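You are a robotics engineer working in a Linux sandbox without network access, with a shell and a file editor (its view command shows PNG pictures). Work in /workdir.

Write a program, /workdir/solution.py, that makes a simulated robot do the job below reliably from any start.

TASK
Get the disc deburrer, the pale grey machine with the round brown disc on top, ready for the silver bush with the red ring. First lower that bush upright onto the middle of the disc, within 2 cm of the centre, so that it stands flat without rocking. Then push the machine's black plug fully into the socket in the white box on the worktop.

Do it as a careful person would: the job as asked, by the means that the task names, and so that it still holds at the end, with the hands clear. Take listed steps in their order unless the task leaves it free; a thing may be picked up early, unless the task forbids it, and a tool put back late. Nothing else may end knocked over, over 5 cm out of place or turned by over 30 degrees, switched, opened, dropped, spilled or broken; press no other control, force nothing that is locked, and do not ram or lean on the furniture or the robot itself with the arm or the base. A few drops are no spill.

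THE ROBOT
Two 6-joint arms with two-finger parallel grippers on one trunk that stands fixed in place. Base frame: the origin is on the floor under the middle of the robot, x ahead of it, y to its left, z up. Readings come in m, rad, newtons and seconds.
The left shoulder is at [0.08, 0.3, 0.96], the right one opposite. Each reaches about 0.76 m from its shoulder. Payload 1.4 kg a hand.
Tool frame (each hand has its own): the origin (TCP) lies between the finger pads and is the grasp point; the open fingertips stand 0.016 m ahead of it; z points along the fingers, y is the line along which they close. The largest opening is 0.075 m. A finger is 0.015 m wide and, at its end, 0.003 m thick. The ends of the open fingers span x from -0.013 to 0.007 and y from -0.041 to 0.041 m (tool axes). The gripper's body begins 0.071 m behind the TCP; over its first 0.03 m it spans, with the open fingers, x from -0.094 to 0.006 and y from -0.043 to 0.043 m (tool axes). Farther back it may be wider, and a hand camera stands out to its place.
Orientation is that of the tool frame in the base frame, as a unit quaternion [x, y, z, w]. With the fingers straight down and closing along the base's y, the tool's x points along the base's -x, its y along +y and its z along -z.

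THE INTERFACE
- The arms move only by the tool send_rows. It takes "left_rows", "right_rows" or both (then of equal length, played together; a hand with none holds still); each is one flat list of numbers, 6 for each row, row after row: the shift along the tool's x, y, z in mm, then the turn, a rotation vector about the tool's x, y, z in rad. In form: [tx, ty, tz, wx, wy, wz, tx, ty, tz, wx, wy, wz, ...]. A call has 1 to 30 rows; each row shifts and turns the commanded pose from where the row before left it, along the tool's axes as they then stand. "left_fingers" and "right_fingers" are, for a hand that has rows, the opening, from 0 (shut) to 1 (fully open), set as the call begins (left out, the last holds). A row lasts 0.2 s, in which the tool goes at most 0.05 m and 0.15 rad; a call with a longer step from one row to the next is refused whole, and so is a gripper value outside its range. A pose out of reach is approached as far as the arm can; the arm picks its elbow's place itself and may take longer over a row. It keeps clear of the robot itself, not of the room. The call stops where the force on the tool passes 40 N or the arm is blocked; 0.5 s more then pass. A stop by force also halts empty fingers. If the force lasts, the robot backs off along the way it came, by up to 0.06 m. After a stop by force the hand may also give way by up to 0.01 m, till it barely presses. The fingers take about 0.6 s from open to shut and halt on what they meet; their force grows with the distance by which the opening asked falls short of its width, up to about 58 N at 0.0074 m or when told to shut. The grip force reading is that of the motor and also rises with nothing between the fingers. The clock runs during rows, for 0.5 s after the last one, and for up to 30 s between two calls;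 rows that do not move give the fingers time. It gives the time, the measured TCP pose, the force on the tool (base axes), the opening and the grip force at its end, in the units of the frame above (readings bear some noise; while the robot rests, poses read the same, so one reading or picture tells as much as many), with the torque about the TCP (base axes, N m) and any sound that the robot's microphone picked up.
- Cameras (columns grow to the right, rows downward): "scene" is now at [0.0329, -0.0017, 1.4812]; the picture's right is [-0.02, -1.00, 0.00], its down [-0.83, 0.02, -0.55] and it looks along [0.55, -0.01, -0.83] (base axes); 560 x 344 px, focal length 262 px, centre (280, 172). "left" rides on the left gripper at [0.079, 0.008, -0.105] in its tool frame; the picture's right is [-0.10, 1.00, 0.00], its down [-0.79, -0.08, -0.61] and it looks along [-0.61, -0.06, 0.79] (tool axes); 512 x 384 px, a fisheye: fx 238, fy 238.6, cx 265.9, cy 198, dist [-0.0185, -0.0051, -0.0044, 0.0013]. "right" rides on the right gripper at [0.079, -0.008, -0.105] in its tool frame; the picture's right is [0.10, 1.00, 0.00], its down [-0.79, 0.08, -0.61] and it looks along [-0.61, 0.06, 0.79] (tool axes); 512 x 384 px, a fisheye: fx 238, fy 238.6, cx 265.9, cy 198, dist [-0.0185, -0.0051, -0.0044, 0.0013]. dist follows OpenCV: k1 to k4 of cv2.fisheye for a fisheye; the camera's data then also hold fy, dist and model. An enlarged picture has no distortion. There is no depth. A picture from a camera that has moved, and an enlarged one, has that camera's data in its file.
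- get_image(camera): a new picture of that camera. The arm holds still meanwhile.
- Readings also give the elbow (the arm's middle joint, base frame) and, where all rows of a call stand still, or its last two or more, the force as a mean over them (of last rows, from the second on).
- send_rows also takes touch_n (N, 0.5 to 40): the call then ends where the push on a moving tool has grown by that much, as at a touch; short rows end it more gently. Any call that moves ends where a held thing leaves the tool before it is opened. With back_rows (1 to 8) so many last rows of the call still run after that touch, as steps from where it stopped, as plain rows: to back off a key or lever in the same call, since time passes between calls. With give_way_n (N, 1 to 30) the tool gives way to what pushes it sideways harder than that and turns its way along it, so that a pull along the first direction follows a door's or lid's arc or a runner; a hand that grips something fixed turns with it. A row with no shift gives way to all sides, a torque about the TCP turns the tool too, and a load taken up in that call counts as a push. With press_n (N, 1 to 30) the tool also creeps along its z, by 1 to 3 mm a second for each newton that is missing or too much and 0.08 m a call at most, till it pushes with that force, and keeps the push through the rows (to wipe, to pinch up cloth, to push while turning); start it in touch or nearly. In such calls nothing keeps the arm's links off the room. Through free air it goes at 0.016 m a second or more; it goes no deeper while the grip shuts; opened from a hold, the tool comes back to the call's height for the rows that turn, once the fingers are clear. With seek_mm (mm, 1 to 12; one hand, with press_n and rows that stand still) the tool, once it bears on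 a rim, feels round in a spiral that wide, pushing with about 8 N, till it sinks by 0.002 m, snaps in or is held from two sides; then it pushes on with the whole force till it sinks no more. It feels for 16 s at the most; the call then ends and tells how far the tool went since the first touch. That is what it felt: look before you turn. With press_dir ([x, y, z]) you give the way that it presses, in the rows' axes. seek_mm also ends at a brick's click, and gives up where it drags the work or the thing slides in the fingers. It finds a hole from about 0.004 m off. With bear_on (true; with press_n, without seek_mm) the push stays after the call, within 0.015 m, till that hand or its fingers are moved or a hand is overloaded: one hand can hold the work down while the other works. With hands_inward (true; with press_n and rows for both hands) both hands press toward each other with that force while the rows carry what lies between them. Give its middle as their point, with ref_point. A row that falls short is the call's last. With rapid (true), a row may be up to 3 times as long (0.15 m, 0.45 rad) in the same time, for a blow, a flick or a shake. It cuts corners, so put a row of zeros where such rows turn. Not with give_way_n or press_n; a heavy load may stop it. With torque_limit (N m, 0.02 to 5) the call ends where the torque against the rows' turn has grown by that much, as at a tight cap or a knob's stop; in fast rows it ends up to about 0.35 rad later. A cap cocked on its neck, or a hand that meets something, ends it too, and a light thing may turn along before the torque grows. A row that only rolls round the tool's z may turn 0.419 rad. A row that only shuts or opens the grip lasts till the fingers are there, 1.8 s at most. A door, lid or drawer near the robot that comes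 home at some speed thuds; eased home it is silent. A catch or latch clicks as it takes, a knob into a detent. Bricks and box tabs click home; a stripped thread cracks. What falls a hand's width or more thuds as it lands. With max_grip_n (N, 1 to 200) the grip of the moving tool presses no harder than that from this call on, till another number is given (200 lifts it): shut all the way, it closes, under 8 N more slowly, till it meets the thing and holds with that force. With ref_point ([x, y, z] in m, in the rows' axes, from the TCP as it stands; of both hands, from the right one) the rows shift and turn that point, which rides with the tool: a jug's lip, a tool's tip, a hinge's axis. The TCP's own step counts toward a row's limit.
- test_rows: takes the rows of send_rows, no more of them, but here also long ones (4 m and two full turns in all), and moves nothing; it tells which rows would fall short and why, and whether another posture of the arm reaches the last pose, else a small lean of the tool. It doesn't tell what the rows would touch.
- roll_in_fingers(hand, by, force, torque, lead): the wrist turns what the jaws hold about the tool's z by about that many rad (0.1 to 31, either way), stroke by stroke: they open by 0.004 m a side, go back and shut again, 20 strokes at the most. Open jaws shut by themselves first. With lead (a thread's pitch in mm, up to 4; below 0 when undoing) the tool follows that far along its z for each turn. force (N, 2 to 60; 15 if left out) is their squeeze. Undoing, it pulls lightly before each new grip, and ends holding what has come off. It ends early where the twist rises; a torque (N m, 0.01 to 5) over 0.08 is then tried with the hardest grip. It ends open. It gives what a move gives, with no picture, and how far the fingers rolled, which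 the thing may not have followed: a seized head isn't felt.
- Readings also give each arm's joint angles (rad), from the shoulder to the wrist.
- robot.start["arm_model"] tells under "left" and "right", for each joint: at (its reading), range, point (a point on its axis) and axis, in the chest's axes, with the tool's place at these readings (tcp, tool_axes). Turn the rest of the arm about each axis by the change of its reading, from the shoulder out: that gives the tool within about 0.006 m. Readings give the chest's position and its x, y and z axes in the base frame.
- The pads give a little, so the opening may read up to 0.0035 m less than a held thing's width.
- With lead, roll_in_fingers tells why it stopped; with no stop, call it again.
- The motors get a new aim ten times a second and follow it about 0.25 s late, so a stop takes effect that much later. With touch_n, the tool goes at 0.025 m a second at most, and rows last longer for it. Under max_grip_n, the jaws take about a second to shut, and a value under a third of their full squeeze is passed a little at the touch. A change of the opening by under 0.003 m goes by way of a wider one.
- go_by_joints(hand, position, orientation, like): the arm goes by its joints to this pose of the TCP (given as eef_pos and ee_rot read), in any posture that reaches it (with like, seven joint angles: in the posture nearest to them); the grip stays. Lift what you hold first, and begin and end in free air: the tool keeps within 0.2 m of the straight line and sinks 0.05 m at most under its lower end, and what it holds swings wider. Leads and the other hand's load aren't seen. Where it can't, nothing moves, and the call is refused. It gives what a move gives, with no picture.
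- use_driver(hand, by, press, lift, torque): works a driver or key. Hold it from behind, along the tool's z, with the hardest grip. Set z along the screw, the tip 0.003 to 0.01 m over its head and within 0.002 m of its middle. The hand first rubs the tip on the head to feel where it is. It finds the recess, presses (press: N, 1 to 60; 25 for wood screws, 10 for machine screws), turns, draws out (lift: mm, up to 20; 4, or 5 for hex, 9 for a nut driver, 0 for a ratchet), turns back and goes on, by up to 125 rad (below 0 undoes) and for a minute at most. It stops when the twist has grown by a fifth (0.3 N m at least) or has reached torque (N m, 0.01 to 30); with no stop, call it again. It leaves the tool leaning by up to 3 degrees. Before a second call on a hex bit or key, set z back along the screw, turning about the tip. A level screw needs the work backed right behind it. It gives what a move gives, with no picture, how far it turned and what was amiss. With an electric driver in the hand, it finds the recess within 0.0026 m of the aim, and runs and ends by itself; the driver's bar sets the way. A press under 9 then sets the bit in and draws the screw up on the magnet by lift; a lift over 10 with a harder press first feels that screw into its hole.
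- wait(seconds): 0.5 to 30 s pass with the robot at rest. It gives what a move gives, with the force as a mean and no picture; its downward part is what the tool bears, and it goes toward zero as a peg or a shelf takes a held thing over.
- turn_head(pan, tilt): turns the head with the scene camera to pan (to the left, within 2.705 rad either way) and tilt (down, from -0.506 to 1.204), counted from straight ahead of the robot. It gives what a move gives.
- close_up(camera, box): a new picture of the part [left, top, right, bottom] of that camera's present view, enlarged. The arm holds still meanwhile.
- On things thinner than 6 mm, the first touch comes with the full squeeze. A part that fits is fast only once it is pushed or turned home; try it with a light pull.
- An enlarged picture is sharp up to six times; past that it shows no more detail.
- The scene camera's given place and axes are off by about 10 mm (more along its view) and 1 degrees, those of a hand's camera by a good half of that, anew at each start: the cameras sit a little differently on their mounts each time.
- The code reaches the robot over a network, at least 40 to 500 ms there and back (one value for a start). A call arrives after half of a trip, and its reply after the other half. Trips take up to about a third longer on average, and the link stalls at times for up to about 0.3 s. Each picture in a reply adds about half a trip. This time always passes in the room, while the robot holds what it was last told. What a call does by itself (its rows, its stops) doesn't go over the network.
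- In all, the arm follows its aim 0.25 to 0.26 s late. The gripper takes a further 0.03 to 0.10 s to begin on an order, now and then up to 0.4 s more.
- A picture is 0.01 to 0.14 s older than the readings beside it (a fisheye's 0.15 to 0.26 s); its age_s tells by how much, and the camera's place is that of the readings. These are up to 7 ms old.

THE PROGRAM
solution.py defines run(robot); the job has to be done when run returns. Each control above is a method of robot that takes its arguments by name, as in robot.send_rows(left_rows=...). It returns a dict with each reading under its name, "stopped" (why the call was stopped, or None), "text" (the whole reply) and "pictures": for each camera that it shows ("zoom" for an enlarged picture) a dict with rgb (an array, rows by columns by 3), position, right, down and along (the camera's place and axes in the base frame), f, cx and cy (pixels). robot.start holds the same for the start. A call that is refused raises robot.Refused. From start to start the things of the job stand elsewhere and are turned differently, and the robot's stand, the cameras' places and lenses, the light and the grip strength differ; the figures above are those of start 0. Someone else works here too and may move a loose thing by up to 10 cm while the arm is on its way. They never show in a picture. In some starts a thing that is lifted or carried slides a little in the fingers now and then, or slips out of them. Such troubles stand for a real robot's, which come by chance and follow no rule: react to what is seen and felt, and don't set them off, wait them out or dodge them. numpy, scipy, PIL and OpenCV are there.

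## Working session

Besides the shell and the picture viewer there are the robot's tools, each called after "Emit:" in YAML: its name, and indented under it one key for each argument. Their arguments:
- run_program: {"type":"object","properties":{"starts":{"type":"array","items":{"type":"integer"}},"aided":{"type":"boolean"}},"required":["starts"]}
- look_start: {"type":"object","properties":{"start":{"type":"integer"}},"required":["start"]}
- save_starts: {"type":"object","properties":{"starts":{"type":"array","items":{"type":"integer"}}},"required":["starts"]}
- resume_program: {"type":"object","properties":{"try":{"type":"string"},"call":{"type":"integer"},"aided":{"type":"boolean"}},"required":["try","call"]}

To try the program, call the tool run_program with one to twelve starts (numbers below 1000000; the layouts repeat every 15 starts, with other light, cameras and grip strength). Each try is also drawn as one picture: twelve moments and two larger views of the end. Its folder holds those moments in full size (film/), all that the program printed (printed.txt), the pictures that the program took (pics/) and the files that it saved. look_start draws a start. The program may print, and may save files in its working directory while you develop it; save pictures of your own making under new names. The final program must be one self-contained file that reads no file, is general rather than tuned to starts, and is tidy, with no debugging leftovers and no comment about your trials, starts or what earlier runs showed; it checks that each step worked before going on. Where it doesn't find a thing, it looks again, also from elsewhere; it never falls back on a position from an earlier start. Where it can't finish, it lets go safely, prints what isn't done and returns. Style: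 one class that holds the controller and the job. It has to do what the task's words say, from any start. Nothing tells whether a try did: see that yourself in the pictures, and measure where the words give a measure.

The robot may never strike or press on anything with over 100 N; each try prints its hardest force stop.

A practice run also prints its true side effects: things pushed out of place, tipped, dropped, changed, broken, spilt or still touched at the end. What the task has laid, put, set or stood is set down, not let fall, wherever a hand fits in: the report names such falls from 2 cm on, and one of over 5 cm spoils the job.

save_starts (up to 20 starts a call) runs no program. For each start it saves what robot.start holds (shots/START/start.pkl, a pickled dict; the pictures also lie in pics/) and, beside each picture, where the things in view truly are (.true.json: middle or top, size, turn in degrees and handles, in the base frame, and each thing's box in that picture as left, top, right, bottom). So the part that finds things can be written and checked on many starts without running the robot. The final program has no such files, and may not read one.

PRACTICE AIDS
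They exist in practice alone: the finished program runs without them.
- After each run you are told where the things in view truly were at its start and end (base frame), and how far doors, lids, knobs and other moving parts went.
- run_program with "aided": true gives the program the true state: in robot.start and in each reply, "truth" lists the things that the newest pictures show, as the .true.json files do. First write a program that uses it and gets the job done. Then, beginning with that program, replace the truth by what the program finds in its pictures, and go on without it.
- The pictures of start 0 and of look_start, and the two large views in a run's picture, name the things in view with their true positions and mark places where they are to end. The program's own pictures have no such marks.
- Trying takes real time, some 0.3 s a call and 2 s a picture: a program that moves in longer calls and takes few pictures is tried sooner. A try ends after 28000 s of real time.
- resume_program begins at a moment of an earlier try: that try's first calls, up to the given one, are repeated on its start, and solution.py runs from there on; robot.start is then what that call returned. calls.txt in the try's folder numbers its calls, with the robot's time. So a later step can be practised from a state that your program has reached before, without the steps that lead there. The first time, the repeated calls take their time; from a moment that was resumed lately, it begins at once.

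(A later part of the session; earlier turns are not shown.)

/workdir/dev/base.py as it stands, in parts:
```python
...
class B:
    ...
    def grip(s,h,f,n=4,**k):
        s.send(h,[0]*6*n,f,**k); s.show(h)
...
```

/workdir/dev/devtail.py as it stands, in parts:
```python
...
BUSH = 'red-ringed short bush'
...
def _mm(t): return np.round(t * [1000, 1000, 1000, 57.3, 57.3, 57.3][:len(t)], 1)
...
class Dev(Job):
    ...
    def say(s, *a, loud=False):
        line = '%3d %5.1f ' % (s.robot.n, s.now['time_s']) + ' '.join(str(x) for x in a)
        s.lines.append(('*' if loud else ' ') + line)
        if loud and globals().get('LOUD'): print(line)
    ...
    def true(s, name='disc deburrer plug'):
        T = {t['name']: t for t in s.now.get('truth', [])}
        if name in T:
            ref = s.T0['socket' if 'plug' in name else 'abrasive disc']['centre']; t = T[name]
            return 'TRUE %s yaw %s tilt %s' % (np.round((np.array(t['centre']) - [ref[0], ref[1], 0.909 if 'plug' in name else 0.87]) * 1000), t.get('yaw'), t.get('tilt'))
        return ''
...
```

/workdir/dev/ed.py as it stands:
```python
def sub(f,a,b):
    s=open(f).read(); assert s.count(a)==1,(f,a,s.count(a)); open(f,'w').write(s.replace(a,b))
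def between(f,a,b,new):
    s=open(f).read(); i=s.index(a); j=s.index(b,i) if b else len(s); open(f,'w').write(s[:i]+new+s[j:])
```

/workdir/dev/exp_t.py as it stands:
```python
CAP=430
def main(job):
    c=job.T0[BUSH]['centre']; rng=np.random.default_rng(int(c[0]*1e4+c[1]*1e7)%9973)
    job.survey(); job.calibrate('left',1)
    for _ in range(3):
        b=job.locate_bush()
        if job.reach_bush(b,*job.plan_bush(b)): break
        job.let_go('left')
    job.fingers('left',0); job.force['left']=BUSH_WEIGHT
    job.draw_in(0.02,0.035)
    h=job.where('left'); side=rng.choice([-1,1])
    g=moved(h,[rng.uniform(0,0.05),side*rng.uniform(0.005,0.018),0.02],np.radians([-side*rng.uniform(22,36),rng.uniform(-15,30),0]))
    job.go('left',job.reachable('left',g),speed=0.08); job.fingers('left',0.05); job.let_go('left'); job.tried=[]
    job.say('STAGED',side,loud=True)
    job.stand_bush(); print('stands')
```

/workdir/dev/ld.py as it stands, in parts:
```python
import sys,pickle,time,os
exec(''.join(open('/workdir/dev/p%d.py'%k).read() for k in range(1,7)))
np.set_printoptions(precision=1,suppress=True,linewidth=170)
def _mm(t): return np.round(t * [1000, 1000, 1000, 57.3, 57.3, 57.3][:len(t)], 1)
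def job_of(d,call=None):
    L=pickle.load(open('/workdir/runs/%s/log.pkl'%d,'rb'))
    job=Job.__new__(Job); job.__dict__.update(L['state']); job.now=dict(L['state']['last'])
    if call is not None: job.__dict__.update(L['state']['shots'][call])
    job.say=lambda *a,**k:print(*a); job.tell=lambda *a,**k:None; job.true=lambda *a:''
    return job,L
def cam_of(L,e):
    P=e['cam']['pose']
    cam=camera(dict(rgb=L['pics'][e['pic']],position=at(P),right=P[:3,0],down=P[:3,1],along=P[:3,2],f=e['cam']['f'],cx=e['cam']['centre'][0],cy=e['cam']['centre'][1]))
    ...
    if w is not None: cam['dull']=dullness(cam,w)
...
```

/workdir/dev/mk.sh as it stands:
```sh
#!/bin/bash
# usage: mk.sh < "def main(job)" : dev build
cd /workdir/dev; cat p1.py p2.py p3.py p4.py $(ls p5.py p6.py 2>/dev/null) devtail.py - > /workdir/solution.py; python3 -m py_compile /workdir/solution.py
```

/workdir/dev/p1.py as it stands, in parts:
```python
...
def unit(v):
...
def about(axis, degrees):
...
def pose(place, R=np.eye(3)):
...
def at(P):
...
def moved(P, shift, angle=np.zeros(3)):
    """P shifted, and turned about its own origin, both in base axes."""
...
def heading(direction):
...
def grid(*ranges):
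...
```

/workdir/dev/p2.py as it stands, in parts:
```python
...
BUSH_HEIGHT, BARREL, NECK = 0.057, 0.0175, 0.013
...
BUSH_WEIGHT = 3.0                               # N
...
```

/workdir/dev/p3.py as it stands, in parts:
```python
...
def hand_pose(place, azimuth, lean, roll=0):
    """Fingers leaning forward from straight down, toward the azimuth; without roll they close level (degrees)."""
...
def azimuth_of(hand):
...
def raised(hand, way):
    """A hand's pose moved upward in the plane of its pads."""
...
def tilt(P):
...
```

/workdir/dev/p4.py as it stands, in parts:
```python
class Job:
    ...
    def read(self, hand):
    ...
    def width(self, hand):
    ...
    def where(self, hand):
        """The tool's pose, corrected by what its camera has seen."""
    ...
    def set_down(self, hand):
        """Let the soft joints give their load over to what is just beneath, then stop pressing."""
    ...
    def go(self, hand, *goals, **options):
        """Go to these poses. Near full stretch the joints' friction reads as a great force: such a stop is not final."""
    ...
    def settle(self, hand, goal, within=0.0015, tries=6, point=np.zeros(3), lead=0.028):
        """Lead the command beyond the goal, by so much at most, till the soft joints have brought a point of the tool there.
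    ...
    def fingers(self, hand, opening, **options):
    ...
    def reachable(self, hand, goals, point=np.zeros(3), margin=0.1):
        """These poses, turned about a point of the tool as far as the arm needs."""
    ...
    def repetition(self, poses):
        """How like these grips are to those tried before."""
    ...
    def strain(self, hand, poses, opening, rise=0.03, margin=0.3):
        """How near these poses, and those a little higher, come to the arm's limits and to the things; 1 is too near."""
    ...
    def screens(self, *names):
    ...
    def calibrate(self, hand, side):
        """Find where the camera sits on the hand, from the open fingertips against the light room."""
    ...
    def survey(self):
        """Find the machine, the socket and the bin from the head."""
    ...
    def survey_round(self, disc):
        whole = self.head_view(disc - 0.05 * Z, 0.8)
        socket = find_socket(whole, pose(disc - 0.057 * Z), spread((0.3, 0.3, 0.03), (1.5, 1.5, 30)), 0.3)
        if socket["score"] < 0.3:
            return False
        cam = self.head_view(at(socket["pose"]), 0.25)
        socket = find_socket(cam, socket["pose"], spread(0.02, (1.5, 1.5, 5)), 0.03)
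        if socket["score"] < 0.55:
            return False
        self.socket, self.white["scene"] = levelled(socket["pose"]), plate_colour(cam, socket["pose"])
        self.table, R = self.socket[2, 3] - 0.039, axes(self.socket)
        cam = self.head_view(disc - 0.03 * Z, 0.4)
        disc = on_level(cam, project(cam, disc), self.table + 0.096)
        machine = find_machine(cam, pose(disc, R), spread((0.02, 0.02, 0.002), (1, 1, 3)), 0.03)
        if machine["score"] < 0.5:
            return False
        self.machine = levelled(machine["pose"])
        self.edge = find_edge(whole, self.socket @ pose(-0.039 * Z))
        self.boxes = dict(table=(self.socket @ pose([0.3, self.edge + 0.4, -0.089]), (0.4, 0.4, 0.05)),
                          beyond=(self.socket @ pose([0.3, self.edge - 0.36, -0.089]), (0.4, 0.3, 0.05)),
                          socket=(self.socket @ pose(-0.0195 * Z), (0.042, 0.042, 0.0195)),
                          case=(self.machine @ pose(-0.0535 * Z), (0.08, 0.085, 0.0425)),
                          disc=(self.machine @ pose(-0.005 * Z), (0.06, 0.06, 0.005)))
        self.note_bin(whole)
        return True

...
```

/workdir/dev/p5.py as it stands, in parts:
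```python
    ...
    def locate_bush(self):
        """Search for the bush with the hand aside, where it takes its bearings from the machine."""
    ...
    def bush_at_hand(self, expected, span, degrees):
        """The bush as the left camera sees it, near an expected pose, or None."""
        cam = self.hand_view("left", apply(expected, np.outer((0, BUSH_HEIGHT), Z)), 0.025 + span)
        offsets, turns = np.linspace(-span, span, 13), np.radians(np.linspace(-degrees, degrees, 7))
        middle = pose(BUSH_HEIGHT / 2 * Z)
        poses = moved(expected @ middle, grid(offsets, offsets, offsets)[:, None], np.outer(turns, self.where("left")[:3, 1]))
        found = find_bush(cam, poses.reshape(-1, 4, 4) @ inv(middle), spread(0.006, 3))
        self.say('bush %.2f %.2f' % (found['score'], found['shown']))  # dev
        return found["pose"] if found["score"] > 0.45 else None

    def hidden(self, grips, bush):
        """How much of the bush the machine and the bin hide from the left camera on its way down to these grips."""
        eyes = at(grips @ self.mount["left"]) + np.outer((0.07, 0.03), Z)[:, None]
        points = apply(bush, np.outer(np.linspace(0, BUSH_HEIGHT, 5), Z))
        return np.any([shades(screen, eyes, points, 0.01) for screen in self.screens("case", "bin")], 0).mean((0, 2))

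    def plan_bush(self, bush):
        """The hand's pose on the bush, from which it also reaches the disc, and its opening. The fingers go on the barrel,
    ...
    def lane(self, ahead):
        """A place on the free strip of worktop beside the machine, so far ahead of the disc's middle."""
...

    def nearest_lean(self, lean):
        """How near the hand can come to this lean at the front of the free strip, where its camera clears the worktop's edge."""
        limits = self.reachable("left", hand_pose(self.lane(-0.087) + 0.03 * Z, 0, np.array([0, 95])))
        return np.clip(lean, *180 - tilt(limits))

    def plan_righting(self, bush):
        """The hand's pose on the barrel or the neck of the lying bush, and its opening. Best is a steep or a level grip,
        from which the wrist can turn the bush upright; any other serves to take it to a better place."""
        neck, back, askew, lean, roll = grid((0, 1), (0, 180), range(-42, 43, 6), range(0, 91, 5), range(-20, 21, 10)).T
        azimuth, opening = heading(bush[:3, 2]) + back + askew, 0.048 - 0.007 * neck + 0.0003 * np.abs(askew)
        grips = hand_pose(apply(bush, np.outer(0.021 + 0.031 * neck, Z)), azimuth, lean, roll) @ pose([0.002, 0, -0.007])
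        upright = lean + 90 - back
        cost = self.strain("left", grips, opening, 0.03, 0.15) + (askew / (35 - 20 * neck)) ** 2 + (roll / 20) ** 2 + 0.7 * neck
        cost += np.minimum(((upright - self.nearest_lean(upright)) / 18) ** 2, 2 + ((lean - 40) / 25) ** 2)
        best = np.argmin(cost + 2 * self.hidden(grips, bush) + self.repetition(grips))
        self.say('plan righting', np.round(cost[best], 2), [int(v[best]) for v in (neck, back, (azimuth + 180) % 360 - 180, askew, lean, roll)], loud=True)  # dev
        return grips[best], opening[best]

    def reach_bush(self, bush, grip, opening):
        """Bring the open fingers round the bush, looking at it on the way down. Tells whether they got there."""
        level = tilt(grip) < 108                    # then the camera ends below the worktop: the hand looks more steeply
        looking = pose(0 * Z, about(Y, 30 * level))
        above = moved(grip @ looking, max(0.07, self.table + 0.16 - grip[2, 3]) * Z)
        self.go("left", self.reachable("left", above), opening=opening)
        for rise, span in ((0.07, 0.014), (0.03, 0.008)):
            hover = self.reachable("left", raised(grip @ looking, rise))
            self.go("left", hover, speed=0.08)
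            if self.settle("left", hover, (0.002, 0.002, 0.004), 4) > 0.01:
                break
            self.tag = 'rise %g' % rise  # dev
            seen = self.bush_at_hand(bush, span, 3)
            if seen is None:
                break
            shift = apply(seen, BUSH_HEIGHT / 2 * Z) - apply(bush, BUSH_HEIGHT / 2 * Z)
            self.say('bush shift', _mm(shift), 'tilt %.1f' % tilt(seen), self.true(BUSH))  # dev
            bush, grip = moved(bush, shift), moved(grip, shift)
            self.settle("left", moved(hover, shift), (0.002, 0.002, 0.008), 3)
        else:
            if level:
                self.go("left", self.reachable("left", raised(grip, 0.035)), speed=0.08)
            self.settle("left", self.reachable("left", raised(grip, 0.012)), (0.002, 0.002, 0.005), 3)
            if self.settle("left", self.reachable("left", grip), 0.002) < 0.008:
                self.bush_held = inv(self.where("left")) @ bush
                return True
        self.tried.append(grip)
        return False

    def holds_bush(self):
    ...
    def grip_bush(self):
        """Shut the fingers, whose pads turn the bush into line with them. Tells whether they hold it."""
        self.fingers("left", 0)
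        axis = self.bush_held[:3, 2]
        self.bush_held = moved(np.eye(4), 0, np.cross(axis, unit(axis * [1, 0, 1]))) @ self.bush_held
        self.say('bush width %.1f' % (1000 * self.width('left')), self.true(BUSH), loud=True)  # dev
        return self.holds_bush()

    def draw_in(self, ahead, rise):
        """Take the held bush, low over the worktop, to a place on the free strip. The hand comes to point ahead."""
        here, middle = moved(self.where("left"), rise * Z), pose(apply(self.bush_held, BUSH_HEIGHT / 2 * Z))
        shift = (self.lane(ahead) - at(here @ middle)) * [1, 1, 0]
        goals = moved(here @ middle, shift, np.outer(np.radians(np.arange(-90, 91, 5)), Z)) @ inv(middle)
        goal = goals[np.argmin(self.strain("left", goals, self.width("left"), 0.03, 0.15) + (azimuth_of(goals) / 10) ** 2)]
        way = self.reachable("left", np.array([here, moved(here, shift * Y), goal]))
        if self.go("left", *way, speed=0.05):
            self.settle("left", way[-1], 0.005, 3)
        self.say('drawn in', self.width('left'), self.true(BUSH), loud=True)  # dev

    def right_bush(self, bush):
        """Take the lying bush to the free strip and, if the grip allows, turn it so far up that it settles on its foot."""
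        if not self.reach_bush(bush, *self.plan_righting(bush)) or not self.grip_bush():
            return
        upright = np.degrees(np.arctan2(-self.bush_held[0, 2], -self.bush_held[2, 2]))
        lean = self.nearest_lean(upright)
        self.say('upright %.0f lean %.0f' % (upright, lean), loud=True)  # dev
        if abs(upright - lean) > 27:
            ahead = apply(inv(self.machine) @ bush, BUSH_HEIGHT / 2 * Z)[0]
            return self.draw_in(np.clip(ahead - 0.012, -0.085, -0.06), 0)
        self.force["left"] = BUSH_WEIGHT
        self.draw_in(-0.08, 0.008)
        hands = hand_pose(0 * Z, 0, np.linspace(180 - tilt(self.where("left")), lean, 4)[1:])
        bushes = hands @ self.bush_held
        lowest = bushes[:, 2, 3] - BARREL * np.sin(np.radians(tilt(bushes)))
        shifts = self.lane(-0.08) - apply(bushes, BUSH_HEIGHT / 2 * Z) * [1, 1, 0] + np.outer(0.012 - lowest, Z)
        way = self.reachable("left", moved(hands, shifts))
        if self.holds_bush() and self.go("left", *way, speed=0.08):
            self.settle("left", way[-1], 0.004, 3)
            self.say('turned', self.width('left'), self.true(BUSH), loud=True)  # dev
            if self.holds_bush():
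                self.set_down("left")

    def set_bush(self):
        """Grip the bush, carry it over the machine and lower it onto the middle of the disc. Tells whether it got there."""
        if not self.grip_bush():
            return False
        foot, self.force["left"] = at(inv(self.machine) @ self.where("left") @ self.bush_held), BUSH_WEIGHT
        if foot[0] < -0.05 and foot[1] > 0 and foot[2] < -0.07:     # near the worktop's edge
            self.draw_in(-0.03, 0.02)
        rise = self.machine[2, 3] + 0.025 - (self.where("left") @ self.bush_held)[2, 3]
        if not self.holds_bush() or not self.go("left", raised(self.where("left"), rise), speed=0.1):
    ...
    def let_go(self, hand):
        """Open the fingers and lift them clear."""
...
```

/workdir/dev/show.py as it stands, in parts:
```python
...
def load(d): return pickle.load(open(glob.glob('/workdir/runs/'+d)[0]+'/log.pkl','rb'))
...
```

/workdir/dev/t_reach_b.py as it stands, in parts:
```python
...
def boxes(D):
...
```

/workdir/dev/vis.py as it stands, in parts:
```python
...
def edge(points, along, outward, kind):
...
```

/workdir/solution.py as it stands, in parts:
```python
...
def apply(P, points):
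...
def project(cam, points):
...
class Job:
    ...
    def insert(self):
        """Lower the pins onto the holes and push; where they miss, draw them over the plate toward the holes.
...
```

View /workdir/runs/090_start9/film.png

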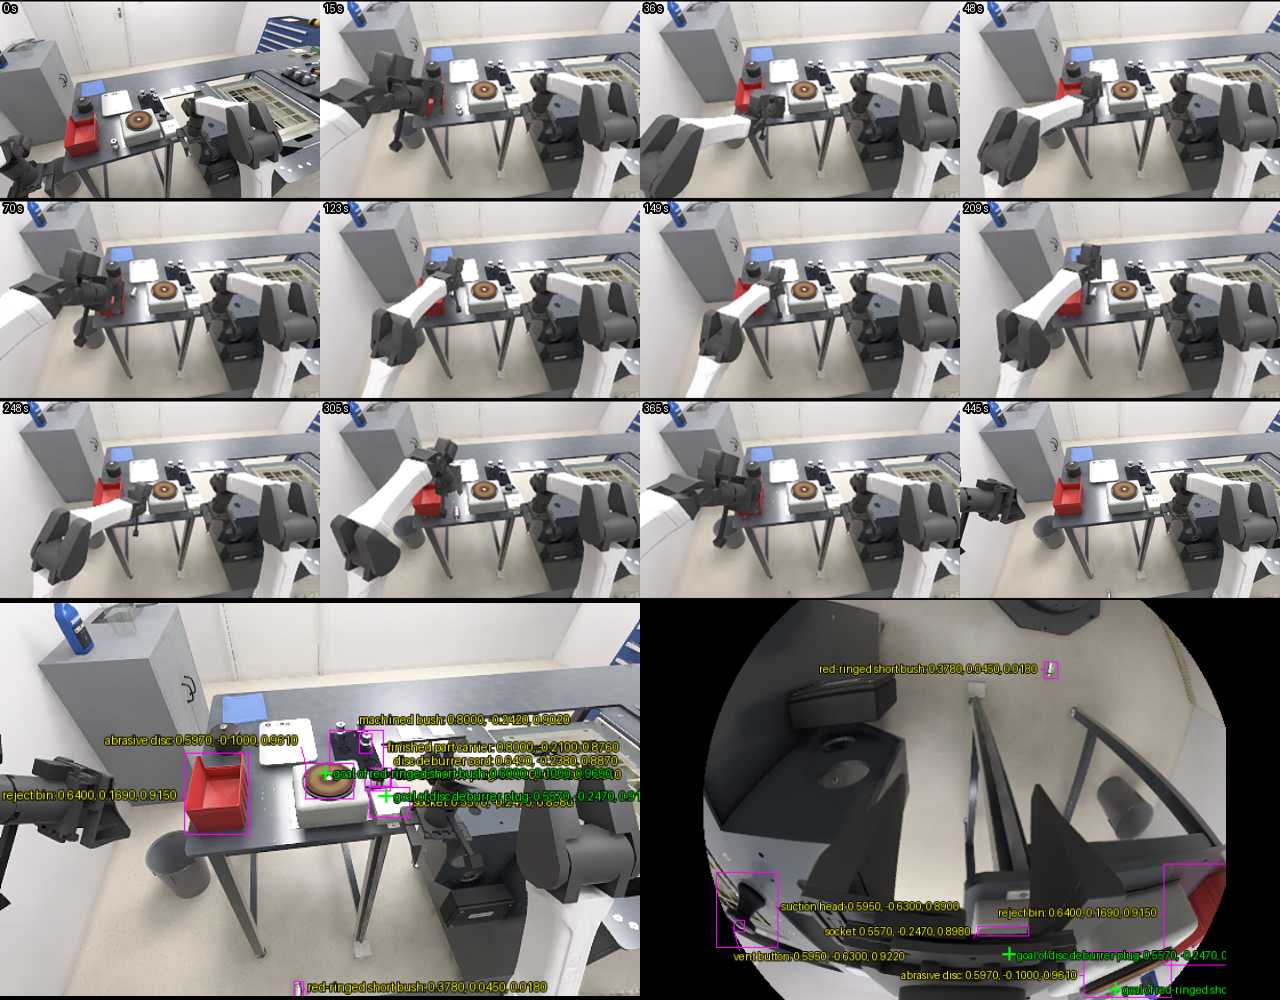

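```bash
cd /workdir/dev; cat > t_e.py <<'E'
import sys,pickle,numpy as np,cv2
sys.path.insert(0,'/workdir'); import solution as S
from solution import *
L=pickle.load(open('/workdir/runs/090_start9/log.pkl','rb')); st=L['state']
out=[]
e=[l for l in L['log'] if l['fn']=='find_bush' and l['cam']['pose'][2,3]>1.3][-3]
e=[l for l in L['log'] if l['fn']=='find_bush' and l['cam']['pose'][2,3]>1.3 and l['out']['score']>.58][-1]
im=L['pics'][e['pic']].copy(); cam=e['cam']
for x in (-0.1,-0.12,-0.14):
    p=apply(st['machine'],np.array([[x,y,st['table']-st['machine'][2,3]] for y in (0.05,0.12)]))
    uv=project(cam,p).astype(int); cv2.line(im,tuple(map(int,uv[0])),tuple(map(int,uv[1])),(0,255,0),1)
print(im.shape); out.append(cv2.resize(im,(800,500)))
for s in (0,4,3):
    L=pickle.load(open('/workdir/runs/090_start%d/log.pkl'%s,'rb'))
    es=[l for l in L['log'] if l['fn']=='find_bush' and l['cam']['pose'][2,3]<1.3 and l['out']['score']<.45]
    e=es[0]; print(s,len(es),[round(l['out']['score'],2) for l in es],e['tag'])
    out.append(cv2.resize(L['pics'][e['pic']],(500,500)))
a=np.hstack(out[:2]); b=np.hstack(out[2:]+[np.zeros((500,300,3),np.uint8)])
cv2.imwrite('t.png',np.vstack([a,b])[...,::-1])
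E
python3 t_e.py; sed -n '/^\* 70 /,/^\* 81 /p' ../runs/090_start3/lines.txt | cut -c1-200;  sed -n '/^\* 41 /,/^\* 54 /p' ../runs/090_start4/lines.txt | cut -c1-200
```

```text
(344, 560, 3)
0 9 [np.float64(0.32), np.float64(0.33), np.float64(0.32), np.float64(0.37), np.float64(0.42), np.float64(0.37), np.float64(0.38), np.float64(0.34), np.float64(0.36)] rise 0.07
4 8 [np.float64(0.35), np.float64(0.36), np.float64(0.39), np.float64(0.41), np.float64(0.43), np.float64(0.39), np.float64(0.42), np.float64(0.38)] rise 0.07
* 70 139.1 bush from head [-79.7 142.2 -81.1] TRUE [-54. 141.  18.] yaw 91.0 tilt 90
* 70 139.1 plan righting 0.99 [0, 0, 0, 0, 5, 0]
  74 161.6 settle left 23.3 1 [22.2 -5.9 -4.  -1.1 -4.3  0.1] lead [-32.6   7.4  -2.5   2.    7.7  -0.2]
* 74 161.6 failed 0.048 TRUE [-54. 141.  18.] yaw 91.0 tilt 90
  80 177.3 bearings left True 0.80 1.00 [ 0.3  0.4  0.2  0.   0.  -0.1]
* 81 177.3 bush from head [-79.8 142.1 -81. ] TRUE [-54. 141.  18.] yaw 91.0 tilt 90
* 41  80.7 bush from head [  5.2 180.4 -80.4] TRUE [  7. 152.  17.] yaw 8.0 tilt 90
* 41  80.7 plan righting 3.11 [0, 0, -101, -18, 10, 10]
  45 104.1 settle left 0.9 1 [0.1 0.7 0.7 0.2 0.4 0.1] lead [-0.9 -2.8 -4.8 -0.2  0.4 -0.2]
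  47 106.1 bush 0.35 1.00
* 47 106.1 failed 0.0539 TRUE [  7. 152.  17.] yaw 8.0 tilt 90
  53 123.6 bearings left True 0.81 1.00 [ 1.1  0.8 -0.3  0.1 -0.1 -0.4]
* 54 123.6 bush from head [  5.6 180.5 -80.8] TRUE [  7. 152.  17.] yaw 8.0 tilt 90Traceback (most recent call last):
  File "/workdir/dev/t_e.py", line 16, in <module>
    e=es[0]; print(s,len(es),[round(l['out']['score'],2) for l in es],e['tag'])
      ~~^^^
IndexError: list index out of range
```

View /workdir/dev/t.png

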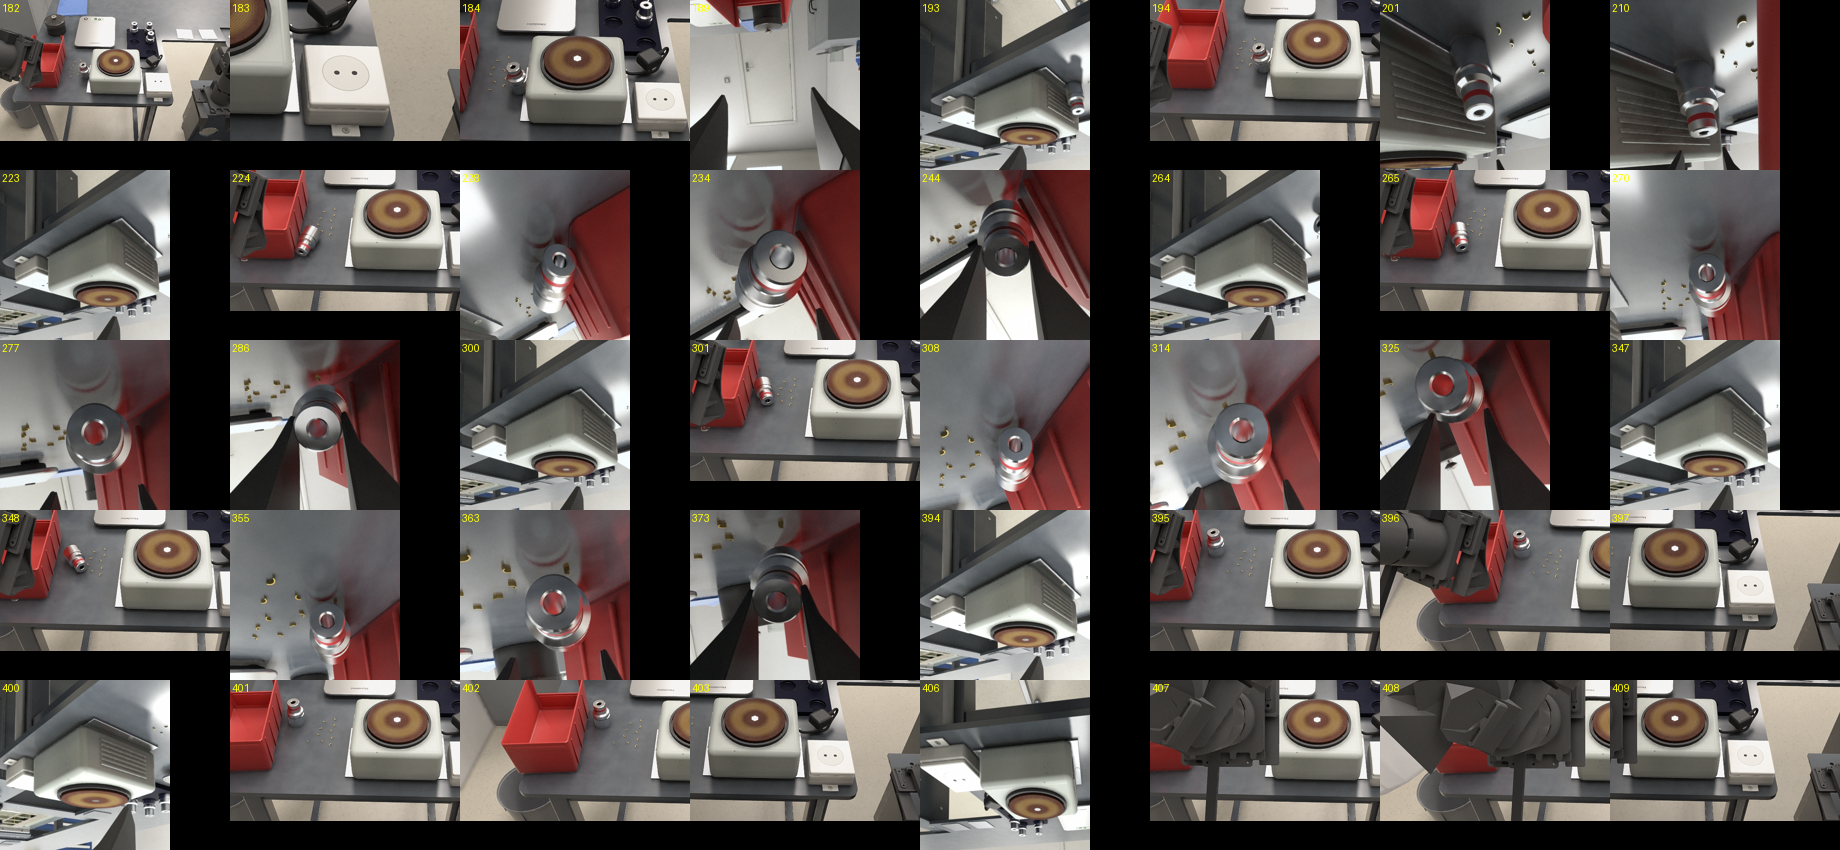

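```bash
cd /workdir/dev; sed -i 's/for s in (0,4,3):/for s in (0,4,5):/' t_e.py; python3 t_e.py; grep -n "def find_edge" -A14 p2.py
```

```text
(344, 560, 3)
0 9 [np.float64(0.32), np.float64(0.33), np.float64(0.32), np.float64(0.37), np.float64(0.42), np.float64(0.37), np.float64(0.38), np.float64(0.34), np.float64(0.36)] rise 0.07
4 8 [np.float64(0.35), np.float64(0.36), np.float64(0.39), np.float64(0.41), np.float64(0.43), np.float64(0.39), np.float64(0.42), np.float64(0.38)] rise 0.07
5 8 [np.float64(0.29), np.float64(0.29), np.float64(0.28), np.float64(0.29), np.float64(0.24), np.float64(0.31), np.float64(0.26), np.float64(0.31)] rise 0.07
106:def find_edge(cam, P):
107-    """Where along y the worktop ends, beside and behind the socket's box that stands at P."""
108-    along, across = np.linspace(0.07, 0.22, 30), np.arange(-0.15, -0.044, 0.0005)
109-    strip = sample(cam["rgb"], project(cam, apply(P, grid(along, across, [0])))).reshape(len(along), -1, 3)
110-    return across[np.median(norm(np.gradient(strip, axis=1), axis=2), axis=0).argmax()]
111-
112-
113-def plate_colour(cam, socket):
114-    return np.percentile(sample(cam["rgb"], project(cam, apply(socket, 0.033 * about(Z, np.arange(12) * 30) @ X))), 65, 0)
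115-
116-
117-def bush_outline(eye):
118-    """Origin: the middle of the foot."""
119-    bands = [facing(circle(h * Z, NECK, 32, RED), eye) for h in (RING - 0.0024, RING + 0.0025)]
120-    bands[0][..., 6:9], bands[1][..., 6:9] = -Z, Z
```

View /workdir/dev/t.png

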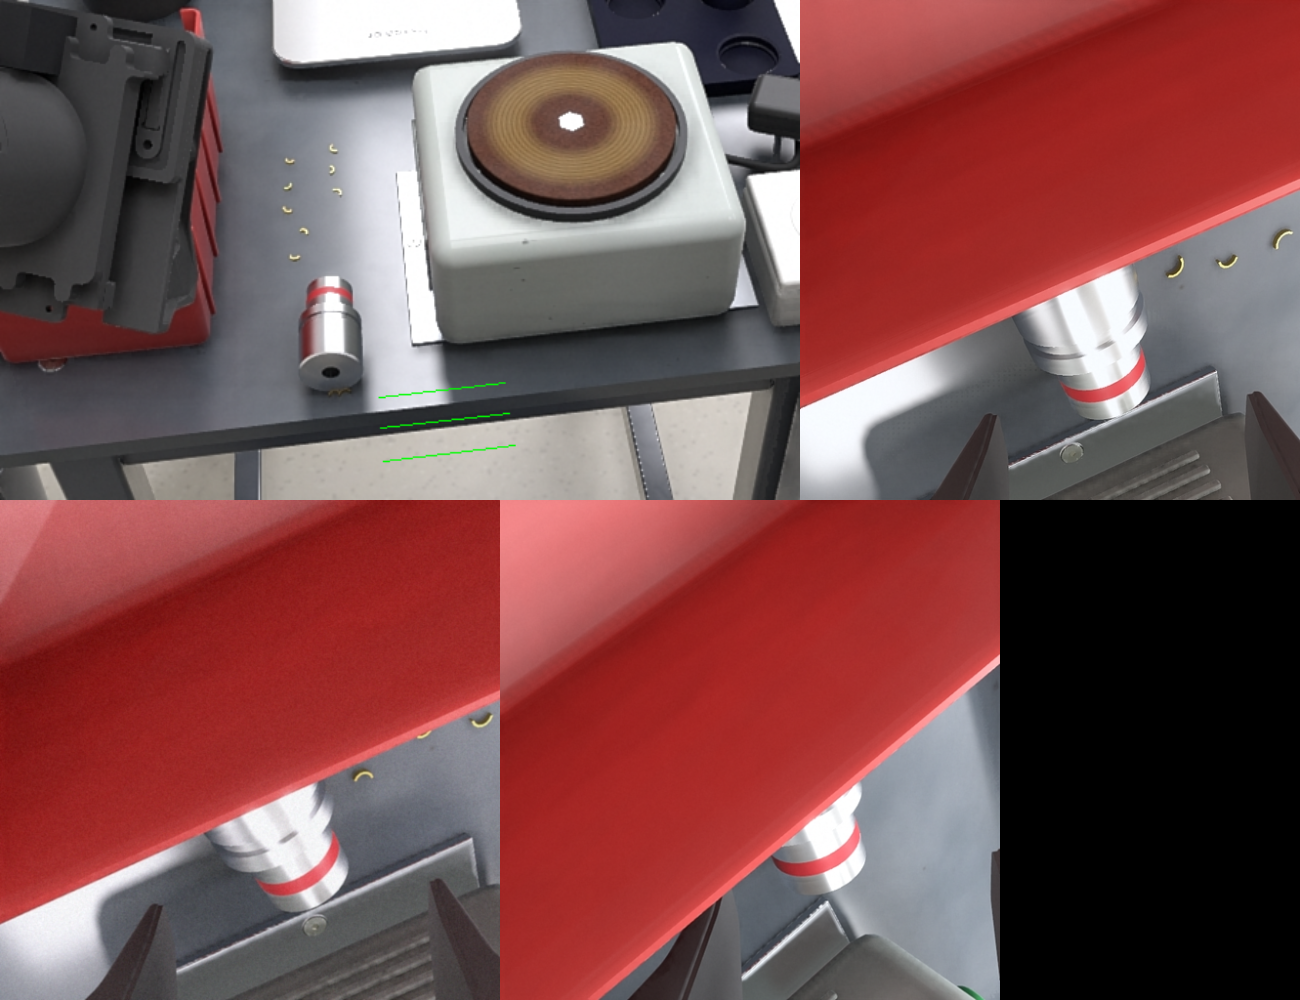

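```bash
cd /workdir/dev; mkdir -p old/v90; cp p?.py old/v90/; cat ed.py; cat t_lie.py; sed -n '/^def fit(/,/^def likeliest/p' p1.py | head -90
```

```text
def sub(f,a,b):
    s=open(f).read(); assert s.count(a)==1,(f,a,s.count(a)); open(f,'w').write(s.replace(a,b))
def between(f,a,b,new):
    s=open(f).read(); i=s.index(a); j=s.index(b,i) if b else len(s); open(f,'w').write(s[:i]+new+s[j:])
exec(open('/workdir/dev/ld.py').read())
from multiprocessing import Pool
def one(a):
    d,x,y=a
    job,L=job_of(d,30); out=[]; job.say=lambda *a,**k:out.append('%5.1f %-28s'%(a[1],str(a[2]).replace(' ','')))
    job.tried=[]
    for hd in (0,180,50,130,230,310):
        R=about(Z,hd)@about(Y,90)
        mid=apply(job.machine,np.array([x,y,job.table+BARREL-job.machine[2,3]]))
        b=pose(mid,R)@pose(-0.0285*Z)
        job.plan_righting(b)
    return '%s %4d %4d %s '%(d[9:],x*1000,y*1000,np.round(job.nearest_lean(np.array([-50,150]))))+''.join(out)
if __name__=='__main__':
    with Pool(2) as p:
        for s in p.map(one,[(d,x,y) for d in ('089_start14','089_start0','089_start1','089_start9') for x,y in ((-0.06,0.143),(0,0.143))]): print(s)
def fit(cams, shape, P, sigma, reach=0.005, prior=None, swell=0.00005, slack=0.001):
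    """Draw an outline onto the edges in some pictures, from pose P on, held to the prior pose by the deviations sigma.
    In each picture, light and blur may swell the outline by about so much; slack scales how unsure the camera's place is."""
    holds = [block_diag(inv(sightline(cam, P) + cam["doubt"]) / slack ** 2, swell ** -2) for cam in cams]
    hold = block_diag(np.diag(sigma ** -2.0) if sigma.ndim == 1 else inv(sigma @ sigma.T), *holds)
    prior, own = P if prior is None else prior, np.zeros((len(cams), 4))
    for stage in np.linspace(0, 1, 7):
        rows, whole = [], 0
        for k, cam in enumerate(cams):
            pixels = scale(cam, at(P))
            span = int(np.ceil(max(1, reach * pixels / 2) ** (1 - stage) * 2))
            points, uv, normal, gain, kind, weight, unhidden = seen_as(cam, shape, moved(P, own[k, :3]))
            outer, use, whole = pixels * np.isin(kind, (EITHER, DARK))[:, None], weight > 0, whole + unhidden.sum()
            if use.sum() >= 8:
                J = np.hstack([gain, np.cross(points - at(P), gain), np.kron(np.eye(len(cams))[k], np.hstack([gain, outer]))])
                uv = uv + own[k, 3] * outer * normal
                way, strength = nearest_edges(cam, uv[use], normal[use], kind[use], span, max(2, round(0.0007 * pixels)))
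                rows.append(np.c_[way, strength, weight[use], np.tile([k, span, pixels], (len(way), 1)), J[use]])
        if not rows:
            return NOTHING
        (way, strength, weight, view, span, pixels), J = np.vstack(rows)[:, :6].T, np.vstack(rows)[:, 6:]
        x = np.zeros(len(hold))
        for width in np.geomspace(span, np.maximum(0.8, span / 5), 6):
            w = weight * strength / (1 + ((way - J @ x) / width) ** 2) ** 2 / np.maximum(1, span / 3) ** 2 / 2
            info = J.T @ (w[:, None] * J)
            x = np.linalg.solve(info + hold, J.T @ (w * way) + hold @ np.r_[twist(P, prior), -own.ravel()])
        P, own = moved(P, x[:3], x[3:6]), own + x[6:].reshape(-1, 4)
    met = strength * np.exp(-((way - J @ x) / np.maximum(1.5, 0.0005 * pixels)) ** 2)
    return dict(pose=P, score=np.average(met, weights=weight), shown=weight.sum() / whole, info=info[:6, :6],
                merits=np.bincount(view.astype(int), (met - 0.35) * weight, len(cams)), unsure=inv(info + hold)[:3, :3],
                shifts=own[:, :3], strain=own.ravel() @ hold[6:, 6:] @ own.ravel())


def merit(found):
    return np.sum(found["merits"])


def likeliest(cam, shape, poses, count, blur=0.0009, boost=1):
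```

```bash
cd /workdir/dev; cat > e.py <<'E'
from ed import *
sub('p4.py','table=(self.socket @ pose([0.3, self.edge + 0.4, -0.089])','table=(self.socket @ pose([0.325, self.edge + 0.4, -0.089])')
sub('p5.py','''        offsets, turns = np.linspace(-span, span, 13)''','''        cam["screens"] += self.screens("bin") * int(tilt(expected) > 45)
        offsets, turns = np.linspace(-span, span, 13)''')
sub('p5.py','def hidden(self, grips, bush):','def hidden(self, grips, bush, rises=(0.07, 0.03)):')
sub('p5.py','np.outer((0.07, 0.03), Z)[:, None]','np.outer(rises, Z)[:, None]')
between('p5.py','    def nearest_lean','    def reach_bush','''    def nearest_lean(self, lean):
        """How near the hand can come to this lean at the front of the free strip, where its camera clears the worktop's edge."""
        limits = self.reachable("left", hand_pose(self.lane(-0.052) + 0.03 * Z, 0, np.array([0, 95])))
        return np.clip(lean, *180 - tilt(limits))

    def plan_righting(self, bush):
        """The hand's pose on the barrel, the neck or the ends of the lying bush, and its opening. Best is a steep or a level
        grip, from which the wrist can turn the bush upright; any other serves to take it to a better place."""
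        holds = np.array([(0.021, 0.048, 0, 20, 0), (0.052, 0.041, 0, 15, 0.7), (BUSH_HEIGHT / 2, 0.068, 90, 9, 0.3)])
        hold, back, askew, lean, roll = grid(range(3), (0, 180), range(-24, 25, 6), range(0, 91, 5), range(-20, 21, 10)).T
        height, opening, swivel, play, drawback = holds[hold.astype(int)].T
        azimuth, opening = heading(bush[:3, 2]) + swivel + back + askew, opening + 0.0003 * np.abs(askew)
        grips = hand_pose(apply(bush, np.outer(height, Z)), azimuth, lean, roll) @ pose([0.002, 0, -0.007])
        short = np.where(swivel, 90, lean + 90 - back - self.nearest_lean(lean + 90 - back))
        cost = self.strain("left", grips, opening, 0.03, 0.15) + (askew ** 2 + roll ** 2) / play ** 2 + drawback
        cost += np.minimum((short / 18) ** 2, 2 + ((lean - 40) / 25) ** 2) + 3 * self.hidden(grips, bush)
        best = np.argmin(cost + 2 * self.repetition(grips))
        self.say('plan righting', np.round(cost[best], 2), [int(v[best]) for v in (hold, back, (azimuth + 180) % 360 - 180, askew, lean, roll)], loud=True)  # dev
        if cost[best] > 25:
            raise RuntimeError("the bush lies where the hand cannot get at it")
        return grips[best], opening[best]

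''')
sub('p5.py','''        self.go("left", self.reachable("left", above), opening=opening)
        for rise, span in ((0.07, 0.014), (0.03, 0.008)):
            hover = self.reachable("left", raised(grip @ looking, rise))
''','''        self.go("left", self.reachable("left", above, margin=0.2), opening=opening)
        for rise, span in ((0.07, 0.014), (0.03, 0.008))[:2 - int(self.hidden(grip[None], bush, [0.03])[0] > 0.7)]:
            hover = self.reachable("left", raised(grip @ looking, rise), margin=0.2)
''')
between('p5.py','    def draw_in','    def set_bush','''    def draw_in(self, ahead, rise):
        """Take the held bush, low over the worktop, to a place on the free strip. The hand comes to point ahead, or if it
        has the bush by its ends, turns that as far along the strip as it can."""
        here, middle = moved(self.where("left"), rise * Z), pose(apply(self.bush_held, BUSH_HEIGHT / 2 * Z))
        aside, turns = grid((-0.015, 0, 0.015), np.radians(np.arange(-90, 91, 5))).T
        shifts = (self.lane(ahead) - at(here @ middle)) * [1, 1, 0] + np.outer(aside, Y)
        goals = moved(here @ middle, shifts, np.outer(turns, Z)) @ inv(middle)
        along, across = (goals @ self.bush_held)[:, :2, 2].T
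        astray = 8 * across ** 2 - along if self.width("left") > 0.05 else (azimuth_of(goals) / 10) ** 2
        best = np.argmin(self.strain("left", goals, self.width("left") + 0.012, 0.03, 0.15) + astray + 40 * np.abs(aside))
        way = self.reachable("left", np.array([here, moved(here, shifts[best] * Y), goals[best]]))
        if self.go("left", *way, speed=0.05):
            self.settle("left", way[-1], 0.005, 3)
        self.say('drawn in', self.width('left'), aside[best], np.round(azimuth_of(goals[best])), self.true(BUSH), loud=True)  # dev

    def right_bush(self, bush):
        """Take the lying bush to the free strip and, if the grip allows, turn it so far up that it settles on its foot."""
        if not self.reach_bush(bush, *self.plan_righting(bush)):
            return
        if not self.grip_bush():
            if self.width("left") > 0.05:
                self.draw_in(-0.045, 0)
            return
        upright = np.degrees(np.arctan2(-self.bush_held[0, 2], -self.bush_held[2, 2]))
        lean = self.nearest_lean(upright)
        self.say('upright %.0f lean %.0f' % (upright, lean), loud=True)  # dev
        if abs(upright - lean) > 25:
            ahead = apply(inv(self.machine) @ bush, BUSH_HEIGHT / 2 * Z)[0]
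            return self.draw_in(np.clip(ahead - 0.012, -0.062, -0.05), 0)
        self.force["left"] = BUSH_WEIGHT
        self.draw_in(-0.045, 0.008)
        hands = hand_pose(0 * Z, 0, np.linspace(180 - tilt(self.where("left")), lean, 4)[1:])
        bushes = hands @ self.bush_held
        lowest = bushes[:, 2, 3] - BARREL * np.sin(np.radians(tilt(bushes)))
        shifts = self.lane(-0.04) - apply(bushes, BUSH_HEIGHT / 2 * Z) * [1, 1, 0] + np.outer(0.012 - lowest, Z)
        way = self.reachable("left", moved(hands, shifts))
        if self.holds_bush() and self.go("left", *way, speed=0.08):
            self.settle("left", way[-1], 0.004, 3)
            self.say('turned', self.width('left'), self.true(BUSH), loud=True)  # dev
            if self.holds_bush():
                self.set_down("left")

''')
sub('p5.py','''        """Shut the fingers, whose pads turn the bush into line with them. Tells whether they hold it."""
        self.fingers("left", 0)
        axis = self.bush_held[:3, 2]
        self.bush_held = moved(np.eye(4), 0, np.cross(axis, unit(axis * [1, 0, 1]))) @ self.bush_held
''','''        """Shut the fingers, whose pads turn the bush into line with them. Tells whether they hold it by its sides."""
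        self.fingers("left", 0)
        axis = self.bush_held[:3, 2]
        self.bush_held = moved(np.eye(4), 0, self.holds_bush() * np.cross(axis, unit(axis * [1, 0, 1]))) @ self.bush_held
''')
E
python3 e.py; bash mk.sh < exp_t.py
cat > t_lie.py <<'E'
exec(open('/workdir/dev/ld.py').read())
from multiprocessing import Pool
def one(a):
    d,x,y=a
    job,L=job_of(d,30); out=[]
    P,h=job.boxes['table']; job.boxes['table']=(P@pose([0.025,0,0]),h)
    job.say=lambda *a,**k:out.append('%5.1f %-22s'%(a[1],str(a[2]).replace(' ','')) if a[0].startswith('plan') else '>%.0f,%.0f '%(a[2]*1000,a[3]))
    job.tried=[]; job.go=lambda *a,**k:False; job.true=lambda *a:''
    for hd in (0,180,90,270,45,135):
        R=about(Z,hd)@about(Y,90)
        mid=apply(job.machine,np.array([x,y,job.table+BARREL-job.machine[2,3]]))
        b=pose(mid,R)@pose(-0.0285*Z)
        try: g,o=job.plan_righting(b)
        except RuntimeError: continue
        if o>0.06:
            job.where=lambda h:g; job.width=lambda h:0.057; job.bush_held=inv(g)@b; job.draw_in(-0.045,0)
    return '%s %4d %4d %s '%(d[9:],x*1000,y*1000,np.round(job.nearest_lean(np.array([-50,150]))))+''.join(out)
if __name__=='__main__':
    with Pool(2) as p:
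        for s in p.map(one,[(d,x,y) for d in ('090_start14','090_start0','090_start5','090_start9') for x,y in ((-0.05,0.143),(0.05,0.152))]): print(s)
E
time python3 t_lie.py
```

```text
multiprocessing.pool.RemoteTraceback: 
"""
Traceback (most recent call last):
  File "/workdir/dev/t_lie.py", line 16, in one
    job.where=lambda h:g; job.width=lambda h:0.057; job.bush_held=inv(g)@b; job.draw_in(-0.045,0)
                                                                            ~~~~~~~~~~~^^^^^^^^^^
  File "<string>", line 1168, in draw_in
NameError: name 'BUSH' is not defined
"""

The above exception was the direct cause of the following exception:

Traceback (most recent call last):
  File "/workdir/dev/t_lie.py", line 20, in <module>
    for s in p.map(one,[(d,x,y) for d in ('090_start14','090_start0','090_start5','090_start9') for x,y in ((-0.05,0.143),(0.05,0.152))]): print(s)
             ~~~~~^^^^^^^^^^^^^^^^^^^^^^^^^^^^^^^^^^^^^^^^^^^^^^^^^^^^^^^^^^^^^^^^^^^^^^^^^^^^^^^^^^^^^^^^^^^^^^^^^^^^^^^^^^^^^^^^^^^^^^^
NameError: name 'BUSH' is not defined

real	0m16.249s
user	0m27.830s
sys	0m2.663s
```

```bash
cd /workdir/dev; sed -i 's/^from multiprocessing import Pool/from multiprocessing import Pool\nBUSH=0/' t_lie.py; nproc; time python3 t_lie.py 2>&1 | tail -12
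```

```text
2
14  -50  143 [ 5. 90.]   0.7 [0,0,0,0,10,0]          0.6 [0,180,6,6,90,0]        3.0 [0,180,-78,12,35,0]     2.0 [0,0,-90,0,15,10]       1.9 [0,0,57,12,10,-10]      1.0 [0,180,-33,12,85,0]   
14   50  152 [ 5. 90.]   2.6 [0,0,0,0,40,0]          2.6 [0,180,0,0,40,0]        4.1 [2,180,6,6,35,0]      >0,-79   4.1 [2,0,6,6,35,0]        >0,-79   5.3 [0,0,21,-24,35,-10]     4.9 [0,180,-27,18,30,10]  
0  -50  143 [12. 90.]   1.0 [0,0,0,0,10,0]          0.9 [0,180,6,6,90,0]        3.4 [0,180,-72,18,35,0]     2.7 [0,0,-84,6,15,10]       2.4 [0,0,63,18,10,-10]      1.4 [0,180,-33,12,90,0]   
0   50  152 [12. 90.]   2.7 [0,0,6,6,40,0]          2.7 [0,180,6,6,40,0]        8.2 [2,180,0,0,50,10]     >-15,-65   7.2 [0,0,-102,-12,5,20]     5.8 [0,0,21,-24,45,-10]     5.3 [0,180,-21,24,35,10]  
5  -50  143 [23. 95.]   1.8 [0,0,0,0,25,0]          1.9 [0,180,0,0,90,0]        3.4 [2,180,0,0,55,0]      >-15,-35   3.1 [0,0,-72,18,20,10]      2.2 [0,0,45,0,20,-10]       2.5 [0,180,-33,12,90,0]   
5   50  152 [23. 95.]   2.8 [0,0,6,6,45,0]          2.8 [0,180,6,6,50,0]        8.9 [2,180,0,0,50,10]     >-15,-65   8.9 [2,0,0,0,50,10]       >-15,-65   5.8 [0,0,21,-24,45,-10]     9.1 [0,180,-21,24,40,10]  
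9  -50  143 [22. 95.]   1.8 [0,0,0,0,25,0]          1.8 [0,180,0,0,90,0]        3.5 [2,180,0,0,55,0]      >-15,-40   3.0 [0,0,-72,18,20,10]      2.4 [0,0,45,0,20,-10]       2.2 [0,180,-33,12,90,0]   
9   50  152 [22. 95.]   3.0 [0,0,6,6,50,0]          3.0 [0,180,6,6,50,0]        9.7 [2,180,0,0,50,10]     >-15,-65   9.7 [2,0,0,0,50,10]       >-15,-65   6.0 [0,0,21,-24,45,-10]    11.2 [0,180,-21,24,35,10]  
real	0m26.456s
user	0m46.813s
sys	0m4.353s
```

```bash
cd /workdir/dev; cat > exp_t.py <<'E'
CAP=450
def main(job):
    c=job.T0[BUSH]['centre']; key=round(c[0]*1000)+round(c[1]*1000)
    way={635:-90,710:0,678:180,722:45,712:90,680:-80,716:200,692:135,570:-45,644:-135,666:160,663:20}.get(key,key*37%360)
    job.survey(); job.calibrate('left',1)
    for _ in range(3):
        b=job.locate_bush()
        if job.reach_bush(b,*job.plan_bush(b)): break
        job.let_go('left')
    job.fingers('left',0); job.force['left']=BUSH_WEIGHT
    job.draw_in(-0.02,0.02)
    d=about(Z,way)@X; h=job.where('left'); mid=pose(apply(job.bush_held,BUSH_HEIGHT/2*Z))
    g=moved(h@mid,[0.02-0.008*d[0],-0.012*d[1],0.003],np.cross(Z,d)*np.radians(48))@inv(mid)
    job.go('left',job.reachable('left',g),speed=0.08); job.say('TILTED',way,job.true(BUSH),loud=True); job.fingers('left',0.05); job.let_go('left'); job.tried=[]
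    job.say('STAGED',way,loud=True)
    for _ in range(9):
        bush=job.locate_bush()
        job.say('bush from head', _mm(at(bush) - at(job.machine)), job.true(BUSH), loud=True)
        if tilt(bush)<45: print('upright'); return
        job.right_bush(bush); job.say('end', job.width('left'), job.true(BUSH), loud=True); job.let_go('left')
E
bash mk.sh < exp_t.py
```

```text
(no output)
```

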